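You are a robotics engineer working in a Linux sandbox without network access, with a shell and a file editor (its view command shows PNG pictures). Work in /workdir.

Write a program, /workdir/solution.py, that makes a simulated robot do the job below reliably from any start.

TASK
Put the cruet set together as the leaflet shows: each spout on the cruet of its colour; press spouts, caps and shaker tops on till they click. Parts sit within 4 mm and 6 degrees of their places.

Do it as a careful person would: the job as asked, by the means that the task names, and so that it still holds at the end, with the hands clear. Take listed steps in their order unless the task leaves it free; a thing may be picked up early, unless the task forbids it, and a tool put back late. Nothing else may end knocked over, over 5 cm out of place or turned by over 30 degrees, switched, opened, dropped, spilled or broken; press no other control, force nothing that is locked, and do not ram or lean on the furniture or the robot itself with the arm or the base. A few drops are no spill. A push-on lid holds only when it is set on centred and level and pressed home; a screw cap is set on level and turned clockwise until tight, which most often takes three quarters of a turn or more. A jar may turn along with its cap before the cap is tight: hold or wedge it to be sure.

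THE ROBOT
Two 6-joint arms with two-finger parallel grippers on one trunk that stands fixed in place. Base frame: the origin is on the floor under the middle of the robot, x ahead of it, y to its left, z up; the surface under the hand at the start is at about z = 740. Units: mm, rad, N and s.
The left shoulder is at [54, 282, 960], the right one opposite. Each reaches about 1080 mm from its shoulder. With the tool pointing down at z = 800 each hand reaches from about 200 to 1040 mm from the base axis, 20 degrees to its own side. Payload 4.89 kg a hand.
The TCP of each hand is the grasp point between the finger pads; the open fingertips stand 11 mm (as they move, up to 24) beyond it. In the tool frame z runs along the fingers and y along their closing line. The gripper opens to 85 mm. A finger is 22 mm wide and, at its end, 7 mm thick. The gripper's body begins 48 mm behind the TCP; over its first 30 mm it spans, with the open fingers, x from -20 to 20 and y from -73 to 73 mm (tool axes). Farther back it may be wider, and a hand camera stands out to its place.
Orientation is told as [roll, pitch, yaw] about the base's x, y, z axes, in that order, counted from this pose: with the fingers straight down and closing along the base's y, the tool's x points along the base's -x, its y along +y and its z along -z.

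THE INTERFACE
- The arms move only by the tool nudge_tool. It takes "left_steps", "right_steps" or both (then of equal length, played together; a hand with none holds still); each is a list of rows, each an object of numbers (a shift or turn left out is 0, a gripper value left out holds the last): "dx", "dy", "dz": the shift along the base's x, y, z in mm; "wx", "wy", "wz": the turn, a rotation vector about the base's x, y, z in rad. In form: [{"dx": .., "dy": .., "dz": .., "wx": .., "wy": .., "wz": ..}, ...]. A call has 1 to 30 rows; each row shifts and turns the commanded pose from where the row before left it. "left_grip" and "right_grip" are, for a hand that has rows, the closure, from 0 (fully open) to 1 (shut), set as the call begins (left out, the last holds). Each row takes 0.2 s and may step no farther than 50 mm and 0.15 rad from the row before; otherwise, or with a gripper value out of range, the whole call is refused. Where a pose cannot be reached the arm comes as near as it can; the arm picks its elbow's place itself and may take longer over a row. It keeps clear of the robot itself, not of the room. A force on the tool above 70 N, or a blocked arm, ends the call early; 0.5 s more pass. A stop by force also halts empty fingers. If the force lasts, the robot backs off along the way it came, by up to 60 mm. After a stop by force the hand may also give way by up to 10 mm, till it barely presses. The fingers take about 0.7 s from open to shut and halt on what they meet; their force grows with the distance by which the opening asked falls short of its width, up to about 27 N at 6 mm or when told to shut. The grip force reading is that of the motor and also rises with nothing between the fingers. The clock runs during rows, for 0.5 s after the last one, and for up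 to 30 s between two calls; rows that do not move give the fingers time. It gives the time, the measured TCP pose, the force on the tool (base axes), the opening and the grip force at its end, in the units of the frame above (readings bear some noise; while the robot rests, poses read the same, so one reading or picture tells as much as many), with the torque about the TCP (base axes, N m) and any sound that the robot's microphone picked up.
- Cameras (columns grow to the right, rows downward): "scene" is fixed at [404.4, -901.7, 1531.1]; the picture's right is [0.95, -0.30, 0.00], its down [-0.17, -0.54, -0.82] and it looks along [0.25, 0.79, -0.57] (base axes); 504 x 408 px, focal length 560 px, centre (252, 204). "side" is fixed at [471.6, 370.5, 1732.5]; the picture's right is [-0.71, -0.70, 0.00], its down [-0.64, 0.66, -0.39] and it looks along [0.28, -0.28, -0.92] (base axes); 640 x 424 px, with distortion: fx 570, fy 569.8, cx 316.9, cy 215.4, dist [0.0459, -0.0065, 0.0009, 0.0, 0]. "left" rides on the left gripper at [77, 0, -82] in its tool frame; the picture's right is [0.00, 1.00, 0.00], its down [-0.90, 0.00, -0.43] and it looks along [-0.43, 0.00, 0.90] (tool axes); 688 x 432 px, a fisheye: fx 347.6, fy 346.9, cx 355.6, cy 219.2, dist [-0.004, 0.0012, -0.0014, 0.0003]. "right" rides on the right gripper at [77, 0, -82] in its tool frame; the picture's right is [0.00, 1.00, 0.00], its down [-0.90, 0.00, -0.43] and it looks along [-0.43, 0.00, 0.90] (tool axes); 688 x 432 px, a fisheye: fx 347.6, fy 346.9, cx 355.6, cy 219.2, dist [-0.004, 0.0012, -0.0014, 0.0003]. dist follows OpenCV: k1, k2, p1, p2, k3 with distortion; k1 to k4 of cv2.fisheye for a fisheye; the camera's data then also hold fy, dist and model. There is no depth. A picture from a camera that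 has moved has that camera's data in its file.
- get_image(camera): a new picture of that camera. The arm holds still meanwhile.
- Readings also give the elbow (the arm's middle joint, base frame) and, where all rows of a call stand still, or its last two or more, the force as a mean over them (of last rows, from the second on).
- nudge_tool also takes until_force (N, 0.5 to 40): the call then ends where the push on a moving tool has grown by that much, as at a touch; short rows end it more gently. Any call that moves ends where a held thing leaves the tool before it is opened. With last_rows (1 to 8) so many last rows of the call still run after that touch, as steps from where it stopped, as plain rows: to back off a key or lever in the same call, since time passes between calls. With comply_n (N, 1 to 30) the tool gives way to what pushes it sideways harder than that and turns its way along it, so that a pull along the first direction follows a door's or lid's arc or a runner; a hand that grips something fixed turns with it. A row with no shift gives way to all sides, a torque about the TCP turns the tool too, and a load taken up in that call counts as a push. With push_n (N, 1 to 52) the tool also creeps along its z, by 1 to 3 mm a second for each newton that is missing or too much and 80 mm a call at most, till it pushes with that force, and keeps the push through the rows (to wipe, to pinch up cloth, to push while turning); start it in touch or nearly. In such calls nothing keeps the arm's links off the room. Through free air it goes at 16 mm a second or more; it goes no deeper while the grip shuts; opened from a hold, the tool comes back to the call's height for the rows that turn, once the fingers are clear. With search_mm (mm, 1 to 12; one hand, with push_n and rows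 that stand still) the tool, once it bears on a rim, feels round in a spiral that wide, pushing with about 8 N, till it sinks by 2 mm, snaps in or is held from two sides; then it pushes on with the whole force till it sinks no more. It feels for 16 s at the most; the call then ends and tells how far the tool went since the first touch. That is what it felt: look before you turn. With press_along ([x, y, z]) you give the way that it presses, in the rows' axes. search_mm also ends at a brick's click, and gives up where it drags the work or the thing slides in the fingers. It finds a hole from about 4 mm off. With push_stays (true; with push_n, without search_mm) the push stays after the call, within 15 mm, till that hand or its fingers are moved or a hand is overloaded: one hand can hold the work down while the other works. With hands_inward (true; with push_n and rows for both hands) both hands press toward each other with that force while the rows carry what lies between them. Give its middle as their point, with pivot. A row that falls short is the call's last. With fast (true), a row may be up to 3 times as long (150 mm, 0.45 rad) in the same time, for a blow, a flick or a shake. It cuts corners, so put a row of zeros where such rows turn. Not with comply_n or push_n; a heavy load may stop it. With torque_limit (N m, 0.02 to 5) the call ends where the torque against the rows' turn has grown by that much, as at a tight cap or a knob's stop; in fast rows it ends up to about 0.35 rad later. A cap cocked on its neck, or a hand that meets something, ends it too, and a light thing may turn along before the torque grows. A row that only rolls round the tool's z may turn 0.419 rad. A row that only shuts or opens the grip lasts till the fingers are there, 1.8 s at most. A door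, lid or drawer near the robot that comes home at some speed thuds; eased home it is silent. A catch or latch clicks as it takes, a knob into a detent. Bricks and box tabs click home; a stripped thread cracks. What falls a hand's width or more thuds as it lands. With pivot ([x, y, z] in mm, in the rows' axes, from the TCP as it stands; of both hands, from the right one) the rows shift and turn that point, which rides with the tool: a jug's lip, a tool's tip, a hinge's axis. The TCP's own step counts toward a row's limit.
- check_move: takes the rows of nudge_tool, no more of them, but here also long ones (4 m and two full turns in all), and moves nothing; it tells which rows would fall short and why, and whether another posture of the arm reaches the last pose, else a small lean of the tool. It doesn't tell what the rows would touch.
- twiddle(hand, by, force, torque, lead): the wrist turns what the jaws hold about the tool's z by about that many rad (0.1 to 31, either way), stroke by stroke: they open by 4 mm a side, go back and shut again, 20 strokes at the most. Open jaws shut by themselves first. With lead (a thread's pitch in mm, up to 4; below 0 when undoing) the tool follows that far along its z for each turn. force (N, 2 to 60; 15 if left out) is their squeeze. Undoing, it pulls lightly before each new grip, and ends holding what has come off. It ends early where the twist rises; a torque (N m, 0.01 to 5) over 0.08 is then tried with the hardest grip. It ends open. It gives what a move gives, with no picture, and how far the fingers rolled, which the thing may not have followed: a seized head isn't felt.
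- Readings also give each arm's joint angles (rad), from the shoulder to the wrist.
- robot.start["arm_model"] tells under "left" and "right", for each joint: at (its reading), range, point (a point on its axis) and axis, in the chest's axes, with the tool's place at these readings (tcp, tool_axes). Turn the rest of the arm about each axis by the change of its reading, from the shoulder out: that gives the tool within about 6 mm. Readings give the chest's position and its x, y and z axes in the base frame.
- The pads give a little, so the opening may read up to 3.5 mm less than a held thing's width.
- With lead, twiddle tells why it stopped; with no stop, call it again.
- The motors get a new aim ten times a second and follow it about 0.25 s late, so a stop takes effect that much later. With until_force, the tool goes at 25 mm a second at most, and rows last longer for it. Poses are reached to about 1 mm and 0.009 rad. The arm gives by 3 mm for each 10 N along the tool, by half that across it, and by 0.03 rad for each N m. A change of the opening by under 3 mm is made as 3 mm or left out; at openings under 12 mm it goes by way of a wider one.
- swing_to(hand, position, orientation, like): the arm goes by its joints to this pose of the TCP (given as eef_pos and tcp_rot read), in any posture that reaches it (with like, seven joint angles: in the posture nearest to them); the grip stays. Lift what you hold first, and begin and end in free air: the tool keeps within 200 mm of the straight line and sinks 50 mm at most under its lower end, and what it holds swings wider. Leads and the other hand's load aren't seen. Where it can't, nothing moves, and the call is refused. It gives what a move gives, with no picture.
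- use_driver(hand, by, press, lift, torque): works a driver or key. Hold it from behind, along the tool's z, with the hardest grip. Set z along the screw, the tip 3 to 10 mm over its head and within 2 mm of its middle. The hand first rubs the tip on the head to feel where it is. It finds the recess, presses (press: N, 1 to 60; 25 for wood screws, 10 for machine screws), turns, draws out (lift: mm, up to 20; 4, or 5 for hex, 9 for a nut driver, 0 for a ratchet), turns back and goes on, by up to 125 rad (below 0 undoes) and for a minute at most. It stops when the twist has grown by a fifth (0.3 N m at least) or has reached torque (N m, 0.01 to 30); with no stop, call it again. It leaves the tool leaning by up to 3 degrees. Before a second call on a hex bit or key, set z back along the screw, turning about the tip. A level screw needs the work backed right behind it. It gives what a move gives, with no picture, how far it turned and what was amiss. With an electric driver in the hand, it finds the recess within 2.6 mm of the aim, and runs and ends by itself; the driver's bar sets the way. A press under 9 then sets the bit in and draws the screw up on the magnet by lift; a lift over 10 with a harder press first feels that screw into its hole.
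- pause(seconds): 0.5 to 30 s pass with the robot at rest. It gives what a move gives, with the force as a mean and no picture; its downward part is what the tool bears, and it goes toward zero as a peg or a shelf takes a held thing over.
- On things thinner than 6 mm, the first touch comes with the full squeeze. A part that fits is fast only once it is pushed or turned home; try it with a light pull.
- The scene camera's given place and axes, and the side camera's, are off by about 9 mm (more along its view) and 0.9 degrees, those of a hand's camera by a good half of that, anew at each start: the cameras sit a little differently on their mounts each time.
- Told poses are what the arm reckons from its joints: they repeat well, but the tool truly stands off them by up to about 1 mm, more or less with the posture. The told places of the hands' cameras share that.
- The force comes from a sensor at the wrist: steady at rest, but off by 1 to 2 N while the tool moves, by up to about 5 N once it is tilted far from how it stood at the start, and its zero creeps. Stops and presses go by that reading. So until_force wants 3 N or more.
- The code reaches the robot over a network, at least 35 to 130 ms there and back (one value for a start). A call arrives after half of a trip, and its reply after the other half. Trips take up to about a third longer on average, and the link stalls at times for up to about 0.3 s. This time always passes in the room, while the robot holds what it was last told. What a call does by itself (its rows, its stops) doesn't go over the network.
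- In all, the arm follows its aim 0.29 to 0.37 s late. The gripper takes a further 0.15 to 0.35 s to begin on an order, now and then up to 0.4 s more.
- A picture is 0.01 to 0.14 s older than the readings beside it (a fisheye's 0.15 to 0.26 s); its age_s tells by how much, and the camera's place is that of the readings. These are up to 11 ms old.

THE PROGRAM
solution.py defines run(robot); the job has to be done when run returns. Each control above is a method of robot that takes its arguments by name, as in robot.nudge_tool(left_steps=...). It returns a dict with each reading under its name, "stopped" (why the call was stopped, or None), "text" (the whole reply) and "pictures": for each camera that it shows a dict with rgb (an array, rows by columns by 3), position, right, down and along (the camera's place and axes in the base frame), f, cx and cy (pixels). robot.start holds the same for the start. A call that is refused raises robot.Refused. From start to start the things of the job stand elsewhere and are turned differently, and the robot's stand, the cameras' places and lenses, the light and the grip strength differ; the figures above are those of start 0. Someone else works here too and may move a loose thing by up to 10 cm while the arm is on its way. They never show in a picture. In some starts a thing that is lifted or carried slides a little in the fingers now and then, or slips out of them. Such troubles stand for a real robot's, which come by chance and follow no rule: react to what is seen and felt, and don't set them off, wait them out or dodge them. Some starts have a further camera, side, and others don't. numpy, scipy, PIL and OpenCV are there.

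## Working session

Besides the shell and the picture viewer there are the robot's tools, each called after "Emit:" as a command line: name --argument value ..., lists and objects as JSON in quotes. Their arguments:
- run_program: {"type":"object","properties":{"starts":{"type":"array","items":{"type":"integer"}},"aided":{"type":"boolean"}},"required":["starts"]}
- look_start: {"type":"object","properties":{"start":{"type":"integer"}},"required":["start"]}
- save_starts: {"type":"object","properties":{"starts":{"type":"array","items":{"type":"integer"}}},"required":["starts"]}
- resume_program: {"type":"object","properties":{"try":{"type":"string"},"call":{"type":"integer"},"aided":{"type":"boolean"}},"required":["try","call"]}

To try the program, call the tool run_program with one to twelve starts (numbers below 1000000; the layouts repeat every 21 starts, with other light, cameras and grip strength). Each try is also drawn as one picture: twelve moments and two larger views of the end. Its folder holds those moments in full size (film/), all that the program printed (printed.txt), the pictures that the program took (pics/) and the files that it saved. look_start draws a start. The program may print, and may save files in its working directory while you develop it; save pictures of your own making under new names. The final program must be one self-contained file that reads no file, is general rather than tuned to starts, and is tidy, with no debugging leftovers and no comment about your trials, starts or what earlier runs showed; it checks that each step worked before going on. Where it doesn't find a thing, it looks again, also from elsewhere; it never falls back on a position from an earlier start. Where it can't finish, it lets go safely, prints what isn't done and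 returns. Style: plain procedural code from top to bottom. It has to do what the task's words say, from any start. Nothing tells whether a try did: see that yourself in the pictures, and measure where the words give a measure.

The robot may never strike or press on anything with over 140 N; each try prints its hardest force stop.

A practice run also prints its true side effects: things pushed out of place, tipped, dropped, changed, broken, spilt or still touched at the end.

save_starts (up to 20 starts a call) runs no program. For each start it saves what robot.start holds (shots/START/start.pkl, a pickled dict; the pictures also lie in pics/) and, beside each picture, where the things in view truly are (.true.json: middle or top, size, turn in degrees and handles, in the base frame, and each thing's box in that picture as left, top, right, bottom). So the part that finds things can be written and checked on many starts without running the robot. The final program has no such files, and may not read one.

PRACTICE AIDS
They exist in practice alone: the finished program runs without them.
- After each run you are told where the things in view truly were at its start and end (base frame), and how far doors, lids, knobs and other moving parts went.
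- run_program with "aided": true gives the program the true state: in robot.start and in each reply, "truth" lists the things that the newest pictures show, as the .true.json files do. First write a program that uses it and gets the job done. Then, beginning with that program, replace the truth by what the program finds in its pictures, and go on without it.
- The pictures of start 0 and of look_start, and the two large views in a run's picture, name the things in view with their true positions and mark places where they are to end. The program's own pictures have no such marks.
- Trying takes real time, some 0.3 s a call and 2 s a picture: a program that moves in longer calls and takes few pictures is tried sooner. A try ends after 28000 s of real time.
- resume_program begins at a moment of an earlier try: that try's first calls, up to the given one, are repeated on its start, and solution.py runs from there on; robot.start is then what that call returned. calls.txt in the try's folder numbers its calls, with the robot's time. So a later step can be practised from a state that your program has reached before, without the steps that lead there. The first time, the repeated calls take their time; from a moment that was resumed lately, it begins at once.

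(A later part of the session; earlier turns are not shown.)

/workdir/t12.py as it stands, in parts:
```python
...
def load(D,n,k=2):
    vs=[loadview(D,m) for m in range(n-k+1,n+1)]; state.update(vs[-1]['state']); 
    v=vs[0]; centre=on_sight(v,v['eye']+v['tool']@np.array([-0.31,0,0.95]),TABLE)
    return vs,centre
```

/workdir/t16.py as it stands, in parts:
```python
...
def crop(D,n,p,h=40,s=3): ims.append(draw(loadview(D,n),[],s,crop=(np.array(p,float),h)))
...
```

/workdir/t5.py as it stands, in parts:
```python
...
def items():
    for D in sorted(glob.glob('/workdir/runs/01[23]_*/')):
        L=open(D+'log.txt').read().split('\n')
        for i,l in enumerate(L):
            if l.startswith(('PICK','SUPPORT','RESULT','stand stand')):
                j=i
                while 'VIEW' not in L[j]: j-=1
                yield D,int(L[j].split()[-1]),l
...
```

Emit:
run_program --starts '[157,158,159,160,161,162,163,164,165,166,167,168]'

```text
start 157: the program ran to its end; ended at 582 s after 378 calls; force stops 0; side effects: none; picture: runs/051_start157/film.png
truly, at the start (base frame, mm): marble cruet stand middle [733.0, 73.0, 763.0], turned -152.0 degrees; short divider middle [991.0, 239.0, 761.0], turned -136.0 degrees; short divider middle [1029.0, 199.0, 761.0], turned -136.0 degrees; long divider middle [1068.0, 160.0, 761.0], turned -136.0 degrees; brown soy cruet middle [663.0, -151.0, 788.0], turned -136.0 degrees; blue vinegar cruet middle [606.0, -207.0, 788.0], turned -136.0 degrees; yellow patis cruet middle [549.0, -263.0, 788.0], turned -136.0 degrees; red ketchup cruet middle [607.0, -94.0, 788.0], turned -136.0 degrees; square salt shaker middle [572.0, -152.0, 788.0], turned 144.0 degrees; square pepper shaker middle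 [493.0, -206.0, 788.0], turned -136.0 degrees; brown cruet spout middle [456.0, -95.0, 760.0], turned -136.0 degrees; white spout cap middle [970.0, 369.0, 752.0], turned -136.0 degrees; blue cruet spout middle [539.0, -14.0, 760.0], turned -136.0 degrees; white spout cap middle [934.0, 334.0, 752.0], turned -136.0 degrees; yellow cruet spout middle [395.0, -130.0, 760.0], turned -134.0 degrees; white spout cap middle [898.0, 299.0, 752.0], turned -136.0 degrees
truly, at the end (base frame, mm): marble cruet stand middle [733.0, 73.0, 763.0], turned -152.0 degrees; short divider middle [708.0, 60.0, 769.0], turned 118.0 degrees; short divider middle [758.0, 87.0, 769.0], turned 118.0 degrees; long divider middle [733.0, 74.0, 769.0], turned -152.0 degrees; brown soy cruet middle [670.0, 72.0, 796.0], turned -153.0 degrees; blue vinegar cruet middle [770.0, 124.0, 796.0], turned -62.0 degrees; yellow patis cruet middle [697.0, 23.0, 796.0], turned -152.0 degrees; red ketchup cruet middle [796.0, 75.0, 796.0], turned -152.0 degrees; square salt shaker middle [746.0, 48.0, 796.0], turned 118.0 degrees; square pepper shaker middle [720.0, 97.0, 796.0], turned -152.0 degrees; brown cruet spout middle [670.0, 72.0, 844.0], turned -108.0 degrees; white spout cap middle [796.0, 75.0, 858.0], turned -155.0 degrees; blue cruet spout middle [770.0, 124.0, 844.0], turned -122.0 degrees; white spout cap middle [697.0, 23.0, 858.0], turned -154.0 degrees; yellow cruet spout middle [697.0, 23.0, 844.0], turned -105.0 degrees; white spout cap middle [770.0, 124.0, 858.0], turned -154.0 degrees
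The cruet set is put together.

start 158: the program ran to its end; ended at 636 s after 398 calls; force stops 0; side effects: none; picture: runs/051_start158/film.png
truly, at the start (base frame, mm): marble cruet stand middle [778.0, 175.0, 763.0], turned -30.0 degrees; short divider middle [1034.0, 376.0, 761.0], turned -133.0 degrees; short divider middle [1074.0, 339.0, 761.0], turned -133.0 degrees; long divider middle [1115.0, 301.0, 761.0], turned -133.0 degrees; brown soy cruet middle [731.0, -47.0, 788.0], turned -128.0 degrees; blue vinegar cruet middle [663.0, -101.0, 788.0], turned 42.0 degrees; yellow patis cruet middle [633.0, -174.0, 788.0], turned -128.0 degrees; red ketchup cruet middle [668.0, 2.0, 788.0], turned -128.0 degrees; square salt shaker middle [594.0, -47.0, 788.0], turned 14.0 degrees; square pepper shaker middle [570.0, -124.0, 788.0], turned -128.0 degrees; brown cruet spout middle [518.0, -20.0, 760.0], turned -128.0 degrees; white spout cap middle [1005.0, 504.0, 752.0], turned -133.0 degrees; blue cruet spout middle [590.0, 72.0, 760.0], turned -128.0 degrees; white spout cap middle [971.0, 467.0, 752.0], turned -133.0 degrees; yellow cruet spout middle [497.0, -101.0, 760.0], turned -2.0 degrees; white spout cap middle [937.0, 431.0, 752.0], turned -133.0 degrees
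truly, at the end (base frame, mm): marble cruet stand middle [778.0, 175.0, 763.0], turned -30.0 degrees; short divider middle [802.0, 161.0, 769.0], turned -120.0 degrees; short divider middle [753.0, 189.0, 769.0], turned -120.0 degrees; long divider middle [777.0, 175.0, 769.0], turned -30.0 degrees; brown soy cruet middle [813.0, 123.0, 796.0], turned -120.0 degrees; blue vinegar cruet middle [715.0, 179.0, 796.0], turned 61.0 degrees; yellow patis cruet middle [840.0, 172.0, 796.0], turned -120.0 degrees; red ketchup cruet middle [743.0, 227.0, 796.0], turned -120.0 degrees; square salt shaker middle [792.0, 199.0, 796.0], turned 59.0 degrees; square pepper shaker middle [765.0, 151.0, 796.0], turned -120.0 degrees; brown cruet spout middle [813.0, 123.0, 844.0], turned -113.0 degrees; white spout cap middle [743.0, 227.0, 858.0], turned -147.0 degrees; blue cruet spout middle [715.0, 179.0, 844.0], turned -121.0 degrees; white spout cap middle [840.0, 172.0, 858.0], turned -148.0 degrees; yellow cruet spout middle [840.0, 172.0, 844.0], turned 43.0 degrees; white spout cap middle [715.0, 179.0, 858.0], turned -146.0 degrees
The cruet set is put together.

start 159: the program ran to its end; ended at 589 s after 382 calls; force stops 0; side effects: none; picture: runs/051_start159/film.png
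truly, at the start (base frame, mm): marble cruet stand middle [764.0, 96.0, 763.0], turned -139.0 degrees; short divider middle [997.0, 276.0, 761.0], turned -137.0 degrees; short divider middle [1034.0, 236.0, 761.0], turned -137.0 degrees; long divider middle [1071.0, 195.0, 761.0], turned -137.0 degrees; brown soy cruet middle [718.0, -127.0, 788.0], turned -136.0 degrees; blue vinegar cruet middle [660.0, -162.0, 788.0], turned 138.0 degrees; yellow patis cruet middle [603.0, -238.0, 788.0], turned -136.0 degrees; red ketchup cruet middle [663.0, -69.0, 788.0], turned -136.0 degrees; square salt shaker middle [605.0, -125.0, 788.0], turned -136.0 degrees; square pepper shaker middle [489.0, -135.0, 788.0], turned 138.0 degrees; brown cruet spout middle [512.0, -69.0, 760.0], turned -136.0 degrees; white spout cap middle [979.0, 406.0, 752.0], turned -137.0 degrees; blue cruet spout middle [596.0, 11.0, 760.0], turned -136.0 degrees; white spout cap middle [942.0, 373.0, 752.0], turned -137.0 degrees; yellow cruet spout middle [442.0, -86.0, 760.0], turned -80.0 degrees; white spout cap middle [905.0, 339.0, 752.0], turned -137.0 degrees
truly, at the end (base frame, mm): marble cruet stand middle [764.0, 96.0, 763.0], turned -139.0 degrees; short divider middle [743.0, 78.0, 769.0], turned 131.0 degrees; short divider middle [786.0, 114.0, 769.0], turned 131.0 degrees; long divider middle [764.0, 96.0, 769.0], turned -140.0 degrees; brown soy cruet middle [704.0, 80.0, 796.0], turned -139.0 degrees; blue vinegar cruet middle [788.0, 154.0, 796.0], turned 131.0 degrees; yellow patis cruet middle [740.0, 38.0, 796.0], turned -139.0 degrees; red ketchup cruet middle [825.0, 111.0, 796.0], turned -139.0 degrees; square salt shaker middle [782.0, 74.0, 796.0], turned -140.0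 degrees; square pepper shaker middle [747.0, 116.0, 796.0], turned 130.0 degrees; brown cruet spout middle [704.0, 80.0, 844.0], turned -110.0 degrees; white spout cap middle [825.0, 111.0, 858.0], turned -156.0 degrees; blue cruet spout middle [789.0, 154.0, 844.0], turned -126.0 degrees; white spout cap middle [740.0, 38.0, 858.0], turned -157.0 degrees; yellow cruet spout middle [740.0, 38.0, 844.0], turned -54.0 degrees; white spout cap middle [789.0, 154.0, 858.0], turned -156.0 degrees
The cruet set is put together.

start 160: the program ran to its end; ended at 575 s after 347 calls; force stops 0; side effects: none; picture: runs/051_start160/film.png
truly, at the start (base frame, mm): marble cruet stand middle [548.0, 509.0, 763.0], turned 175.0 degrees; short divider middle [511.0, 822.0, 761.0], turned -97.0 degrees; short divider middle [566.0, 815.0, 761.0], turned -97.0 degrees; long divider middle [620.0, 808.0, 761.0], turned -97.0 degrees; brown soy cruet middle [573.0, 312.0, 788.0], turned -92.0 degrees; blue vinegar cruet middle [571.0, 232.0, 788.0], turned -92.0 degrees; yellow patis cruet middle [568.0, 152.0, 788.0], turned -92.0 degrees; red ketchup cruet middle [493.0, 314.0, 788.0], turned -92.0 degrees; square salt shaker middle [491.0, 234.0, 788.0], turned -92.0 degrees; square pepper shaker middle [498.0, 151.0, 788.0], turned -161.0 degrees; brown cruet spout middle [385.0, 209.0, 760.0], turned -92.0 degrees; white spout cap middle [414.0, 910.0, 752.0], turned -97.0 degrees; blue cruet spout middle [389.0, 325.0, 760.0], turned -92.0 degrees; white spout cap middle [407.0, 860.0, 752.0], turned -97.0 degrees; yellow cruet spout middle [365.0, 145.0, 760.0], turned 33.0 degrees; white spout cap middle [401.0, 811.0, 752.0], turned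 -97.0 degrees
truly, at the end (base frame, mm): marble cruet stand middle [548.0, 509.0, 763.0], turned 175.0 degrees; short divider middle [576.0, 507.0, 769.0], turned -95.0 degrees; short divider middle [520.0, 512.0, 769.0], turned -95.0 degrees; long divider middle [547.0, 509.0, 769.0], turned 175.0 degrees; brown soy cruet middle [602.0, 476.0, 796.0], turned -96.0 degrees; blue vinegar cruet middle [491.0, 487.0, 796.0], turned -94.0 degrees; yellow patis cruet middle [606.0, 533.0, 796.0], turned -5.0 degrees; red ketchup cruet middle [494.0, 542.0, 796.0], turned -95.0 degrees; square salt shaker middle [551.0, 537.0, 796.0], turned -5.0 degrees; square pepper shaker middle [547.0, 481.0, 796.0], turned -96.0 degrees; brown cruet spout middle [602.0, 476.0, 844.0], turned -52.0 degrees; white spout cap middle [494.0, 542.0, 858.0], turned -131.0 degrees; blue cruet spout middle [491.0, 487.0, 844.0], turned -51.0 degrees; white spout cap middle [606.0, 533.0, 858.0], turned -132.0 degrees; yellow cruet spout middle [606.0, 533.0, 844.0], turned 73.0 degrees; white spout cap middle [491.0, 487.0, 858.0], turned -132.0 degrees
The cruet set is put together.

start 161: the program ran to its end; ended at 566 s after 353 calls; force stops 0; side effects: none; picture: runs/051_start161/film.png
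truly, at the start (base frame, mm): marble cruet stand middle [486.0, 563.0, 763.0], turned -24.0 degrees; short divider middle [450.0, 878.0, 761.0], turned -95.0 degrees; short divider middle [504.0, 874.0, 761.0], turned -95.0 degrees; long divider middle [559.0, 869.0, 761.0], turned -95.0 degrees; brown soy cruet middle [528.0, 369.0, 788.0], turned -90.0 degrees; blue vinegar cruet middle [527.0, 289.0, 788.0], turned -90.0 degrees; yellow patis cruet middle [536.0, 221.0, 788.0], turned 110.0 degrees; red ketchup cruet middle [448.0, 369.0, 788.0], turned -90.0 degrees; square salt shaker middle [447.0, 289.0, 788.0], turned -90.0 degrees; square pepper shaker middle [447.0, 209.0, 788.0], turned -90.0 degrees; brown cruet spout middle [309.0, 189.0, 760.0], turned -109.0 degrees; white spout cap middle [348.0, 963.0, 752.0], turned -95.0 degrees; blue cruet spout middle [343.0, 377.0, 760.0], turned -90.0 degrees; white spout cap middle [344.0, 913.0, 752.0], turned -95.0 degrees; yellow cruet spout middle [378.0, 205.0, 760.0], turned 128.0 degrees; white spout cap middle [340.0, 863.0, 752.0], turned -95.0 degrees
truly, at the end (base frame, mm): marble cruet stand middle [486.0, 563.0, 763.0], turned -24.0 degrees; short divider middle [512.0, 551.0, 769.0], turned -114.0 degrees; short divider middle [461.0, 575.0, 769.0], turned -115.0 degrees; long divider middle [486.0, 563.0, 769.0], turned 155.0 degrees; brown soy cruet middle [527.0, 514.0, 796.0], turned -116.0 degrees; blue vinegar cruet middle [425.0, 561.0, 796.0], turned -23.0 degrees; yellow patis cruet middle [550.0, 565.0, 796.0], turned 155.0 degrees; red ketchup cruet middle [448.0, 611.0, 796.0], turned -25.0 degrees; square salt shaker middle [499.0, 588.0, 796.0], turned -24.0 degrees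; square pepper shaker middle [476.0, 537.0, 796.0], turned -25.0 degrees; brown cruet spout middle [527.0, 514.0, 844.0], turned -105.0 degrees; white spout cap middle [448.0, 611.0, 858.0], turned -120.0 degrees; blue cruet spout middle [425.0, 561.0, 844.0], turned -82.0 degrees; white spout cap middle [550.0, 565.0, 858.0], turned -135.0 degrees; yellow cruet spout middle [550.0, 565.0, 844.0], turned -179.0 degrees; white spout cap middle [425.0, 561.0, 858.0], turned -118.0 degrees
The cruet set is put together.

start 162: the program ran to its end; ended at 606 s after 374 calls; force stops 0; side effects: none; picture: runs/051_start162/film.png
truly, at the start (base frame, mm): marble cruet stand middle [787.0, -67.0, 763.0], turned 146.0 degrees; short divider middle [959.0, 182.0, 761.0], turned -157.0 degrees; short divider middle [981.0, 132.0, 761.0], turned -157.0 degrees; long divider middle [1003.0, 81.0, 761.0], turned -157.0 degrees; brown soy cruet middle [689.0, -219.0, 788.0], turned -134.0 degrees; blue vinegar cruet middle [633.0, -277.0, 788.0], turned -134.0 degrees; yellow patis cruet middle [594.0, -342.0, 788.0], turned -134.0 degrees; red ketchup cruet middle [631.0, -164.0, 788.0], turned -134.0 degrees; square salt shaker middle [576.0, -221.0, 788.0], turned -134.0 degrees; square pepper shaker middle [518.0, -261.0, 788.0], turned 132.0 degrees; brown cruet spout middle [480.0, -169.0, 760.0], turned -134.0 degrees; white spout cap middle [985.0, 311.0, 752.0], turned -157.0 degrees; blue cruet spout middle [561.0, -86.0, 760.0], turned -134.0 degrees; white spout cap middle [939.0, 291.0, 752.0], turned -157.0 degrees; yellow cruet spout middle [440.0, -211.0, 760.0], turned -134.0 degrees; white spout cap middle [893.0, 271.0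, 752.0], turned -157.0 degrees
truly, at the end (base frame, mm): marble cruet stand middle [787.0, -67.0, 763.0], turned 146.0 degrees; short divider middle [810.0, -83.0, 769.0], turned -125.0 degrees; short divider middle [763.0, -51.0, 769.0], turned -124.0 degrees; long divider middle [786.0, -66.0, 769.0], turned 146.0 degrees; brown soy cruet middle [817.0, -121.0, 796.0], turned -126.0 degrees; blue vinegar cruet middle [725.0, -58.0, 796.0], turned -124.0 degrees; yellow patis cruet middle [849.0, -76.0, 796.0], turned -124.0 degrees; red ketchup cruet middle [757.0, -13.0, 796.0], turned -125.0 degrees; square salt shaker middle [803.0, -44.0, 796.0], turned -125.0 degrees; square pepper shaker middle [771.0, -90.0, 796.0], turned 145.0 degrees; brown cruet spout middle [817.0, -121.0, 844.0], turned -155.0 degrees; white spout cap middle [757.0, -13.0, 858.0], turned -176.0 degrees; blue cruet spout middle [725.0, -58.0, 844.0], turned -124.0 degrees; white spout cap middle [849.0, -76.0, 858.0], turned -175.0 degrees; yellow cruet spout middle [849.0, -76.0, 844.0], turned -108.0 degrees; white spout cap middle [725.0, -58.0, 858.0], turned 169.0 degrees
The cruet set is put together.

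start 163: the program ran to its end; ended at 623 s after 396 calls; force stops 0; side effects: none; picture: runs/051_start163/film.png
truly, at the start (base frame, mm): marble cruet stand middle [756.0, 72.0, 763.0], turned 132.0 degrees; short divider middle [966.0, 332.0, 761.0], turned -124.0 degrees; short divider middle [1012.0, 301.0, 761.0], turned -124.0 degrees; long divider middle [1058.0, 271.0, 761.0], turned -124.0 degrees; brown soy cruet middle [686.0, -85.0, 788.0], turned -135.0 degrees; blue vinegar cruet middle [629.0, -142.0, 788.0], turned -135.0 degrees; yellow patis cruet middle [573.0, -198.0, 788.0], turned -135.0 degrees; red ketchup cruet middle [629.0, -28.0, 788.0], turned -135.0 degrees; square salt shaker middle [573.0, -85.0, 788.0], turned -135.0 degrees; square pepper shaker middle [515.0, -132.0, 788.0], turned 40.0 degrees; brown cruet spout middle [460.0, -28.0, 760.0], turned 151.0 degrees; white spout cap middle [918.0, 454.0, 752.0], turned -124.0 degrees; blue cruet spout middle [560.0, 51.0, 760.0], turned -135.0 degrees; white spout cap middle [890.0, 413.0, 752.0], turned -124.0 degrees; yellow cruet spout middle [448.0, -108.0, 760.0], turned -75.0 degrees; white spout cap middle [862.0, 371.0, 752.0], turned -124.0 degrees
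truly, at the end (base frame, mm): marble cruet stand middle [756.0, 72.0, 763.0], turned 132.0 degrees; short divider middle [775.0, 51.0, 769.0], turned -139.0 degrees; short divider middle [737.0, 93.0, 769.0], turned -138.0 degrees; long divider middle [756.0, 72.0, 769.0], turned 132.0 degrees; brown soy cruet middle [772.0, 11.0, 796.0], turned -139.0 degrees; blue vinegar cruet middle [698.0, 95.0, 796.0], turned -139.0 degrees; yellow patis cruet middle [813.0, 48.0, 796.0], turned -139.0 degrees; red ketchup cruet middle [740.0, 132.0, 796.0], turned -138.0 degrees; square salt shaker middle [777.0, 90.0, 796.0], turned -138.0 degrees; square pepper shaker middle [736.0, 53.0, 796.0], turned 42.0 degrees; brown cruet spout middle [772.0, 11.0, 844.0], turned 162.0 degrees; white spout cap middle [740.0, 132.0, 858.0], turned -142.0 degrees; blue cruet spout middle [698.0, 95.0, 844.0], turned -124.0 degrees; white spout cap middle [813.0, 48.0, 858.0], turned -158.0 degrees; yellow cruet spout middle [813.0, 48.0, 844.0], turned -63.0 degrees; white spout cap middle [698.0, 95.0, 858.0], turned -143.0 degrees
The cruet set is put together.

start 164: the program ran to its end; ended at 563 s after 381 calls; force stops 0; side effects: none; picture: runs/051_start164/film.png
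truly, at the start (base frame, mm): marble cruet stand middle [832.0, 31.0, 763.0], turned -58.0 degrees; short divider middle [1009.0, 228.0, 761.0], turned -135.0 degrees; short divider middle [1048.0, 190.0, 761.0], turned -135.0 degrees; long divider middle [1087.0, 151.0, 761.0], turned -135.0 degrees; brown soy cruet middle [739.0, -127.0, 788.0], turned -128.0 degrees; blue vinegar cruet middle [689.0, -190.0, 788.0], turned -128.0 degrees; yellow patis cruet middle [640.0, -253.0, 788.0], turned -128.0 degrees; red ketchup cruet middle [676.0, -78.0, 788.0], turned -128.0 degrees; square salt shaker middle [626.0, -141.0, 788.0], turned -128.0 degrees; square pepper shaker middle [577.0, -204.0, 788.0], turned -128.0 degrees; brown cruet spout middle [512.0, -84.0, 760.0], turned 107.0 degrees; white spout cap middle [985.0, 358.0, 752.0], turned -135.0 degrees; blue cruet spout middle [597.0, -8.0, 760.0], turned -128.0 degrees; white spout cap middle [950.0, 322.0, 752.0], turned -135.0 degrees; yellow cruet spout middle [515.0, -171.0, 760.0], turned -35.0 degrees; white spout cap middle [914.0, 287.0, 752.0], turned -135.0 degrees
truly, at the end (base frame, mm): marble cruet stand middle [832.0, 31.0, 763.0], turned -58.0 degrees; short divider middle [846.0, 8.0, 769.0], turned -148.0 degrees; short divider middle [817.0, 55.0, 769.0], turned -147.0 degrees; long divider middle [832.0, 31.0, 769.0], turned 122.0 degrees; brown soy cruet middle [838.0, -31.0, 796.0], turned -149.0 degrees; blue vinegar cruet middle [778.0, 64.0, 796.0], turned -148.0 degrees; yellow patis cruet middle [885.0, -1.0, 796.0], turned -147.0 degrees; red ketchup cruet middle [826.0, 93.0, 796.0], turned -57.0 degrees; square salt shaker middle [856.0, 46.0, 796.0], turned -148.0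 degrees; square pepper shaker middle [808.0, 15.0, 796.0], turned -148.0 degrees; brown cruet spout middle [838.0, -31.0, 844.0], turned 123.0 degrees; white spout cap middle [826.0, 93.0, 858.0], turned -162.0 degrees; blue cruet spout middle [778.0, 64.0, 844.0], turned -153.0 degrees; white spout cap middle [885.0, -1.0, 858.0], turned -146.0 degrees; yellow cruet spout middle [885.0, -1.0, 844.0], turned -2.0 degrees; white spout cap middle [778.0, 64.0, 858.0], turned -148.0 degrees
The cruet set is put together.

start 165: the program ran to its end; ended at 579 s after 380 calls; force stops 0; side effects: none; picture: runs/051_start165/film.png
truly, at the start (base frame, mm): marble cruet stand middle [761.0, 98.0, 763.0], turned -59.0 degrees; short divider middle [972.0, 266.0, 761.0], turned -136.0 degrees; short divider middle [1010.0, 227.0, 761.0], turned -136.0 degrees; long divider middle [1049.0, 187.0, 761.0], turned -136.0 degrees; brown soy cruet middle [727.0, -129.0, 788.0], turned -136.0 degrees; blue vinegar cruet middle [670.0, -185.0, 788.0], turned -136.0 degrees; yellow patis cruet middle [613.0, -240.0, 788.0], turned -136.0 degrees; red ketchup cruet middle [671.0, -71.0, 788.0], turned -136.0 degrees; square salt shaker middle [614.0, -127.0, 788.0], turned -136.0 degrees; square pepper shaker middle [557.0, -183.0, 788.0], turned -136.0 degrees; brown cruet spout middle [520.0, -72.0, 760.0], turned -136.0 degrees; white spout cap middle [950.0, 396.0, 752.0], turned -136.0 degrees; blue cruet spout middle [603.0, 9.0, 760.0], turned -136.0 degrees; white spout cap middle [914.0, 361.0, 752.0], turned -136.0 degrees; yellow cruet spout middle [485.0, -141.0, 760.0], turned 168.0 degrees; white spout cap middle [879.0, 326.0, 752.0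], turned -136.0 degrees
truly, at the end (base frame, mm): marble cruet stand middle [761.0, 98.0, 763.0], turned -59.0 degrees; short divider middle [776.0, 73.0, 769.0], turned -149.0 degrees; short divider middle [746.0, 121.0, 769.0], turned -149.0 degrees; long divider middle [761.0, 98.0, 769.0], turned -59.0 degrees; brown soy cruet middle [766.0, 35.0, 796.0], turned -148.0 degrees; blue vinegar cruet middle [708.0, 131.0, 796.0], turned -148.0 degrees; yellow patis cruet middle [815.0, 64.0, 796.0], turned -59.0 degrees; red ketchup cruet middle [757.0, 161.0, 796.0], turned -149.0 degrees; square salt shaker middle [786.0, 111.0, 796.0], turned -149.0 degrees; square pepper shaker middle [737.0, 82.0, 796.0], turned -149.0 degrees; brown cruet spout middle [766.0, 35.0, 844.0], turned -148.0 degrees; white spout cap middle [757.0, 161.0, 858.0], turned -150.0 degrees; blue cruet spout middle [708.0, 131.0, 844.0], turned -150.0 degrees; white spout cap middle [815.0, 64.0, 858.0], turned -150.0 degrees; yellow cruet spout middle [815.0, 64.0, 844.0], turned -176.0 degrees; white spout cap middle [708.0, 131.0, 858.0], turned -150.0 degrees
The cruet set is put together.

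start 166: the program ran to its end; ended at 594 s after 370 calls; force stops 0; side effects: none; picture: runs/051_start166/film.png
truly, at the start (base frame, mm): marble cruet stand middle [785.0, 122.0, 763.0], turned 114.0 degrees; short divider middle [1009.0, 289.0, 761.0], turned -146.0 degrees; short divider middle [1040.0, 244.0, 761.0], turned -146.0 degrees; long divider middle [1071.0, 199.0, 761.0], turned -146.0 degrees; brown soy cruet middle [706.0, -106.0, 788.0], turned -135.0 degrees; blue vinegar cruet middle [649.0, -162.0, 788.0], turned -135.0 degrees; yellow patis cruet middle [593.0, -219.0, 788.0], turned -135.0 degrees; red ketchup cruet middle [649.0, -49.0, 788.0], turned -135.0 degrees; square salt shaker middle [593.0, -106.0, 788.0], turned -135.0 degrees; square pepper shaker middle [518.0, -148.0, 788.0], turned -89.0 degrees; brown cruet spout middle [498.0, -52.0, 760.0], turned -135.0 degrees; white spout cap middle [1010.0, 421.0, 752.0], turned -146.0 degrees; blue cruet spout middle [580.0, 30.0, 760.0], turned -135.0 degrees; white spout cap middle [969.0, 392.0, 752.0], turned -146.0 degrees; yellow cruet spout middle [457.0, -93.0, 760.0], turned -135.0 degrees; white spout cap middle [927.0, 364.0, 752.0], turned -146.0 degrees
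truly, at the end (base frame, mm): marble cruet stand middle [785.0, 122.0, 763.0], turned 114.0 degrees; short divider middle [796.0, 96.0, 769.0], turned -157.0 degrees; short divider middle [774.0, 148.0, 769.0], turned -156.0 degrees; long divider middle [785.0, 122.0, 769.0], turned -66.0 degrees; brown soy cruet middle [782.0, 60.0, 796.0], turned -156.0 degrees; blue vinegar cruet middle [737.0, 162.0, 796.0], turned -66.0 degrees; yellow patis cruet middle [832.0, 82.0, 796.0], turned -66.0 degrees; red ketchup cruet middle [788.0, 183.0, 796.0], turned -156.0 degrees; square salt shaker middle [810.0, 133.0, 796.0], turned -156.0 degrees; square pepper shaker middle [760.0, 111.0, 796.0], turned -69.0 degrees; brown cruet spout middle [782.0, 60.0, 844.0], turned -111.0 degrees; white spout cap middle [788.0, 183.0, 858.0], turned -154.0 degrees; blue cruet spout middle [737.0, 162.0, 844.0], turned -113.0 degrees; white spout cap middle [832.0, 82.0, 858.0], turned -167.0 degrees; yellow cruet spout middle [832.0, 82.0, 844.0], turned -112.0 degrees; white spout cap middle [737.0, 162.0, 858.0], turned -153.0 degrees
The cruet set is put together.

start 167: the program ran to its end; ended at 582 s after 363 calls; force stops 0; side effects: none; picture: runs/051_start167/film.png
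truly, at the start (base frame, mm): marble cruet stand middle [505.0, 526.0, 763.0], turned 177.0 degrees; short divider middle [466.0, 822.0, 761.0], turned -97.0 degrees; short divider middle [521.0, 815.0, 761.0], turned -97.0 degrees; long divider middle [575.0, 809.0, 761.0], turned -97.0 degrees; brown soy cruet middle [563.0, 313.0, 788.0], turned -94.0 degrees; blue vinegar cruet middle [557.0, 233.0, 788.0], turned -94.0 degrees; yellow patis cruet middle [551.0, 153.0, 788.0], turned -94.0 degrees; red ketchup cruet middle [483.0, 319.0, 788.0], turned -94.0 degrees; square salt shaker middle [490.0, 219.0, 788.0], turned 173.0 degrees; square pepper shaker middle [472.0, 159.0, 788.0], turned -94.0 degrees; brown cruet spout middle [329.0, 202.0, 760.0], turned 51.0 degrees; white spout cap middle [368.0, 909.0, 752.0], turned -97.0 degrees; blue cruet spout middle [379.0, 333.0, 760.0], turned -94.0 degrees; white spout cap middle [362.0, 859.0, 752.0], turned -97.0 degrees; yellow cruet spout middle [402.0, 147.0, 760.0], turned 137.0 degrees; white spout cap middle [356.0, 810.0, 752.0], turned -97.0 degrees
truly, at the end (base frame, mm): marble cruet stand middle [505.0, 526.0, 763.0], turned 177.0 degrees; short divider middle [533.0, 525.0, 769.0], turned -93.0 degrees; short divider middle [477.0, 528.0, 769.0], turned -93.0 degrees; long divider middle [505.0, 527.0, 769.0], turned 177.0 degrees; brown soy cruet middle [560.0, 495.0, 796.0], turned -95.0 degrees; blue vinegar cruet middle [448.0, 503.0, 796.0], turned -92.0 degrees; yellow patis cruet middle [563.0, 551.0, 796.0], turned -2.0 degrees; red ketchup cruet middle [451.0, 558.0, 796.0], turned -94.0 degrees; square salt shaker middle [508.0, 555.0, 796.0], turned 177.0 degrees; square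 pepper shaker middle [504.0, 499.0, 796.0], turned -4.0 degrees; brown cruet spout middle [560.0, 495.0, 844.0], turned 91.0 degrees; white spout cap middle [451.0, 558.0, 858.0], turned -130.0 degrees; blue cruet spout middle [448.0, 503.0, 844.0], turned -67.0 degrees; white spout cap middle [563.0, 551.0, 858.0], turned -126.0 degrees; yellow cruet spout middle [563.0, 551.0, 844.0], turned 180.0 degrees; white spout cap middle [448.0, 503.0, 858.0], turned -144.0 degrees
The cruet set is put together.

start 168: the program ran to its end; ended at 850 s after 463 calls; force stops 0; side effects: none; picture: runs/051_start168/film.png
truly, at the start (base frame, mm): marble cruet stand middle [794.0, 96.0, 763.0], turned 143.0 degrees; short divider middle [974.0, 265.0, 761.0], turned -129.0 degrees; short divider middle [1017.0, 231.0, 761.0], turned -129.0 degrees; long divider middle [1060.0, 196.0, 761.0], turned -129.0 degrees; brown soy cruet middle [726.0, -127.0, 788.0], turned -136.0 degrees; blue vinegar cruet middle [669.0, -183.0, 788.0], turned -136.0 degrees; yellow patis cruet middle [605.0, -245.0, 788.0], turned 180.0 degrees; red ketchup cruet middle [670.0, -70.0, 788.0], turned -136.0 degrees; square salt shaker middle [613.0, -126.0, 788.0], turned -136.0 degrees; square pepper shaker middle [556.0, -181.0, 788.0], turned -136.0 degrees; brown cruet spout middle [474.0, -72.0, 760.0], turned -27.0 degrees; white spout cap middle [936.0, 391.0, 752.0], turned -129.0 degrees; blue cruet spout middle [602.0, 10.0, 760.0], turned -136.0 degrees; white spout cap middle [905.0, 352.0, 752.0], turned -129.0 degrees; yellow cruet spout middle [491.0, -139.0, 760.0], turned 55.0 degrees; white spout cap middle [874.0, 313.0, 752.0], turned -129.0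 degrees
truly, at the end (base frame, mm): marble cruet stand middle [794.0, 96.0, 763.0], turned 143.0 degrees; short divider middle [817.0, 79.0, 769.0], turned -127.0 degrees; short divider middle [772.0, 113.0, 769.0], turned -127.0 degrees; long divider middle [795.0, 96.0, 769.0], turned 143.0 degrees; brown soy cruet middle [823.0, 40.0, 796.0], turned -128.0 degrees; blue vinegar cruet middle [734.0, 108.0, 796.0], turned -126.0 degrees; yellow patis cruet middle [856.0, 84.0, 796.0], turned -127.0 degrees; red ketchup cruet middle [767.0, 153.0, 796.0], turned -128.0 degrees; square salt shaker middle [812.0, 118.0, 796.0], turned -127.0 degrees; square pepper shaker middle [778.0, 75.0, 796.0], turned -127.0 degrees; brown cruet spout middle [823.0, 40.0, 844.0], turned -5.0 degrees; white spout cap middle [767.0, 153.0, 858.0], turned -151.0 degrees; blue cruet spout middle [734.0, 108.0, 844.0], turned -126.0 degrees; white spout cap middle [856.0, 84.0, 858.0], turned -150.0 degrees; yellow cruet spout middle [856.0, 84.0, 844.0], turned 49.0 degrees; white spout cap middle [734.0, 108.0, 858.0], turned -148.0 degrees
The cruet set is put together.
```

```bash
cd /workdir; cat t45.py; echo ------; cat t46.py; ls runs/051_start168; cat runs/051_start168/printed.txt; grep -l thud runs/051_*/calls.txt
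```

```text
import glob, json, sys
import numpy as np, cv2
from PIL import Image, ImageDraw
ST={133:(805,136),134:(800,58),135:(824,-20),136:(733,73),137:(778,175),138:(764,96),139:(548,509),140:(486,563),141:(787,-67),142:(756,72),143:(832,31),144:(761,98)}
tiles=[]
for s,(x,y) in ST.items():
    f=sorted(glob.glob(f'runs/044_start{s}/pics/*_left.png'))[-1]
    j=json.load(open(f[:-4]+'.json'))
    im=Image.open(f).convert('RGB')
    if s==133: print(j.keys())
    d=np.array([x,y,830.])-np.array(j['position'])
    c=np.array([d@np.array(j['right']),d@np.array(j['down']),d@np.array(j['along'])])
    th=np.arctan2(np.hypot(c[0],c[1]),c[2]); r=np.hypot(c[0],c[1])
    u=j['cx']+j['f']*th*c[0]/r; v=j['cy']+j['f']*th*c[1]/r
    t=im.crop((int(u-150),int(v-125),int(u+150),int(v+125))).resize((450,375),Image.LANCZOS)
    ImageDraw.Draw(t).text((4,4),str(s),fill=(255,255,0))
    tiles.append(t)
W=Image.new('RGB',(450*4,375*3))
for k,t in enumerate(tiles): W.paste(t,((k%4)*450,(k//4)*375))
W.save('v/end044.png')
------
import numpy as np
# stand, then short, short, long, brown, blue, yellow, red, salt, pepper as (x, y, turn)
R={
133:[(805,136,-151),(781,122,118),(830,149,-62),(804,136,-152),(742,133,-153),(840,187,-62),(770,85,-152),(868,138,-151),(819,111,-151),(792,160,-151)],
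134:[(800,58,121),(814,34,-149),(785,82,-149),(799,58,-59),(806,-4,-149),(747,90,-148),(853,25,-62),(795,120,-149),(824,73,-149),(776,44,-149)],
135:[(824,-20,-64),(836,-45,-154),(812,6,-154),(824,-20,115),(823,-82,-154),(775,19,-154),(874,-58,-65),(825,43,-155),(850,-8,-65),(799,-32,-154)],
136:[(733,73,-152),(708,60,118),(757,86,118),(733,74,-152),(670,72,-61),(769,125,-152),(697,23,-62),(795,75,-148),(747,48,117),(720,98,-152)],
137:[(778,175,-30),(802,161,-120),(754,190,-120),(777,176,-30),(814,123,-120),(717,178,61),(841,171,-120),(744,227,-120),(792,200,59),(765,151,-120)],
138:[(764,96,-139),(743,78,131),(785,114,131),(765,96,-139),(703,81,-140),(789,154,131),(740,38,-140),(825,111,-140),(783,74,-139),(746,116,131)],
139:[(548,509,175),(575,507,-95),(519,512,-95),(547,510,175),(601,477,-95),(489,486,-94),(607,533,-5),(494,542,-95),(550,537,-5),(546,482,-96)],
140:[(486,563,-24),(512,551,-114),(461,574,-115),(487,563,155),(525,516,-114),(424,562,-24),(549,565,156),(448,611,-25),(498,588,-24),(475,537,-23)],
141:[(787,-67,146),(810,-83,-125),(764,-51,-124),(787,-67,146),(818,-122,-125),(725,-60,-123),(850,-76,-124),(757,-12,-125),(804,-44,-125),(772,-91,145)],
142:[(756,72,132),(774,51,-138),(737,93,-138),(756,72,132),(772,11,-141),(698,95,-136),(814,48,-139),(740,132,-138),(777,90,-138),(736,54,41)],
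143:[(832,31,-58),(847,8,-147),(817,55,-148),(832,31,122),(838,-31,-148),(779,63,-147),(886,-2,-57),(826,94,-58),(856,45,-148),(809,16,-148)],
144:[(761,98,-59),(775,73,-149),(747,122,-149),(761,97,-59),(765,35,-147),(708,131,-148),(814,64,-59),(757,160,-149),(785,112,-150),(737,83,-149)]}
for s,r in R.items():
    x,y,t=r[0]; a=np.radians(t); M=np.array([[np.cos(a),np.sin(a)],[-np.sin(a),np.cos(a)]])
    P=np.array([M@(np.array(p[:2])-(x,y)) for p in r[1:]])
    if P[3,0]>0: P=-P
    G=np.array([(np.sign(P[0,0])*28,0),(np.sign(P[1,0])*28,0),(0,0),(-56,28),(56,28),(-56,-28),(56,-28),(0,-28),(0,28)])
    print(s,'mm',np.linalg.norm(P-G,axis=1).max().round(1),'deg',max(abs((p[2]-t+45)%90-45) for p in r[1:]))
calls.txt
film
film.png
pics
printed.txt
solution.py
The cruet set is put together.
```

```bash
cd /workdir && cat > t47.py <<'E'
import glob, json, sys
import numpy as np
from PIL import Image, ImageDraw
R={
157:[(733,73,-152),(708,60,118),(758,87,118),(733,74,-152),(670,72,-153),(770,124,-62),(697,23,-152),(796,75,-152),(746,48,118),(720,97,-152)],
158:[(778,175,-30),(802,161,-120),(753,189,-120),(777,175,-30),(813,123,-120),(715,179,61),(840,172,-120),(743,227,-120),(792,199,59),(765,151,-120)],
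159:[(764,96,-139),(743,78,131),(786,114,131),(764,96,-140),(704,80,-139),(788,154,131),(740,38,-139),(825,111,-139),(782,74,-140),(747,116,130)],
160:[(548,509,175),(576,507,-95),(520,512,-95),(547,509,175),(602,476,-96),(491,487,-94),(606,533,-5),(494,542,-95),(551,537,-5),(547,481,-96)],
161:[(486,563,-24),(512,551,-114),(461,575,-115),(486,563,155),(527,514,-116),(425,561,-23),(550,565,155),(448,611,-25),(499,588,-24),(476,537,-25)],
162:[(787,-67,146),(810,-83,-125),(763,-51,-124),(786,-66,146),(817,-121,-126),(725,-58,-124),(849,-76,-124),(757,-13,-125),(803,-44,-125),(771,-90,145)],
163:[(756,72,132),(775,51,-139),(737,93,-138),(756,72,132),(772,11,-139),(698,95,-139),(813,48,-139),(740,132,-138),(777,90,-138),(736,53,42)],
164:[(832,31,-58),(846,8,-148),(817,55,-147),(832,31,122),(838,-31,-149),(778,64,-148),(885,-1,-147),(826,93,-57),(856,46,-148),(808,15,-148)],
165:[(761,98,-59),(776,73,-149),(746,121,-149),(761,98,-59),(766,35,-148),(708,131,-148),(815,64,-59),(757,161,-149),(786,111,-149),(737,82,-149)],
166:[(785,122,114),(796,96,-157),(774,148,-156),(785,122,-66),(782,60,-156),(737,162,-66),(832,82,-66),(788,183,-156),(810,133,-156),(760,111,-69)],
167:[(505,526,177),(533,525,-93),(477,528,-93),(505,527,177),(560,495,-95),(448,503,-92),(563,551,-2),(451,558,-94),(508,555,177),(504,499,-4)],
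168:[(794,96,143),(817,79,-127),(772,113,-127),(795,96,143),(823,40,-128),(734,108,-126),(856,84,-127),(767,153,-128),(812,118,-127),(778,75,-127)]}
tiles=[]
for s,r in R.items():
    x,y,t=r[0]; a=np.radians(t); M=np.array([[np.cos(a),np.sin(a)],[-np.sin(a),np.cos(a)]])
    P=np.array([M@(np.array(p[:2])-(x,y)) for p in r[1:]])
    if P[3,0]>0: P=-P
    G=np.array([(np.sign(P[0,0])*28,0),(np.sign(P[1,0])*28,0),(0,0),(-56,28),(56,28),(-56,-28),(56,-28),(0,-28),(0,28)])
    e=np.linalg.norm(P-G,axis=1).max()
    if e>20:
        G[3:,1]*=-1; e=np.linalg.norm(P-G,axis=1).max(); print('mirrored')
    print(s,'mm',e.round(1),'deg',max(abs((p[2]-t+45)%90-45) for p in r[1:]))
    f=sorted(glob.glob(f'runs/051_start{s}/pics/*_left.png'))[-1]
    j=json.load(open(f[:-4]+'.json'))
    im=Image.open(f).convert('RGB')
    d=np.array([x,y,830.])-np.array(j['position'])
    c=np.array([d@np.array(j['right']),d@np.array(j['down']),d@np.array(j['along'])])
    th=np.arctan2(np.hypot(c[0],c[1]),c[2]); rr=np.hypot(c[0],c[1])
    u=j['cx']+j['f']*th*c[0]/rr; v=j['cy']+j['f']*th*c[1]/rr
    t=im.crop((int(u-150),int(v-125),int(u+150),int(v+125))).resize((450,375),Image.LANCZOS)
    ImageDraw.Draw(t).text((4,4),str(s),fill=(255,255,0))
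    tiles.append(t)
W=Image.new('RGB',(450*4,375*3))
for k,t in enumerate(tiles): W.paste(t,((k%4)*450,(k//4)*375))
W.save('v/end051.png')
E
python3 t47.py; head -5 runs/051_start168/calls.txt | cut -c1-300; wc -l runs/051_start168/calls.txt
```

```text
157 mm 1.1 deg 1
158 mm 1.0 deg 1
159 mm 1.8 deg 1
160 mm 1.6 deg 1
161 mm 1.8 deg 2
162 mm 1.4 deg 2
163 mm 1.7 deg 1
164 mm 1.2 deg 1
165 mm 1.7 deg 1
166 mm 1.6 deg 3
167 mm 2.1 deg 2
168 mm 1.7 deg 1
1 2.9 s nudge_tool
2 5.7 s nudge_tool
3 5.7 s get_image
4 10.5 s nudge_tool
5 10.5 s get_image
463 runs/051_start168/calls.txt
```

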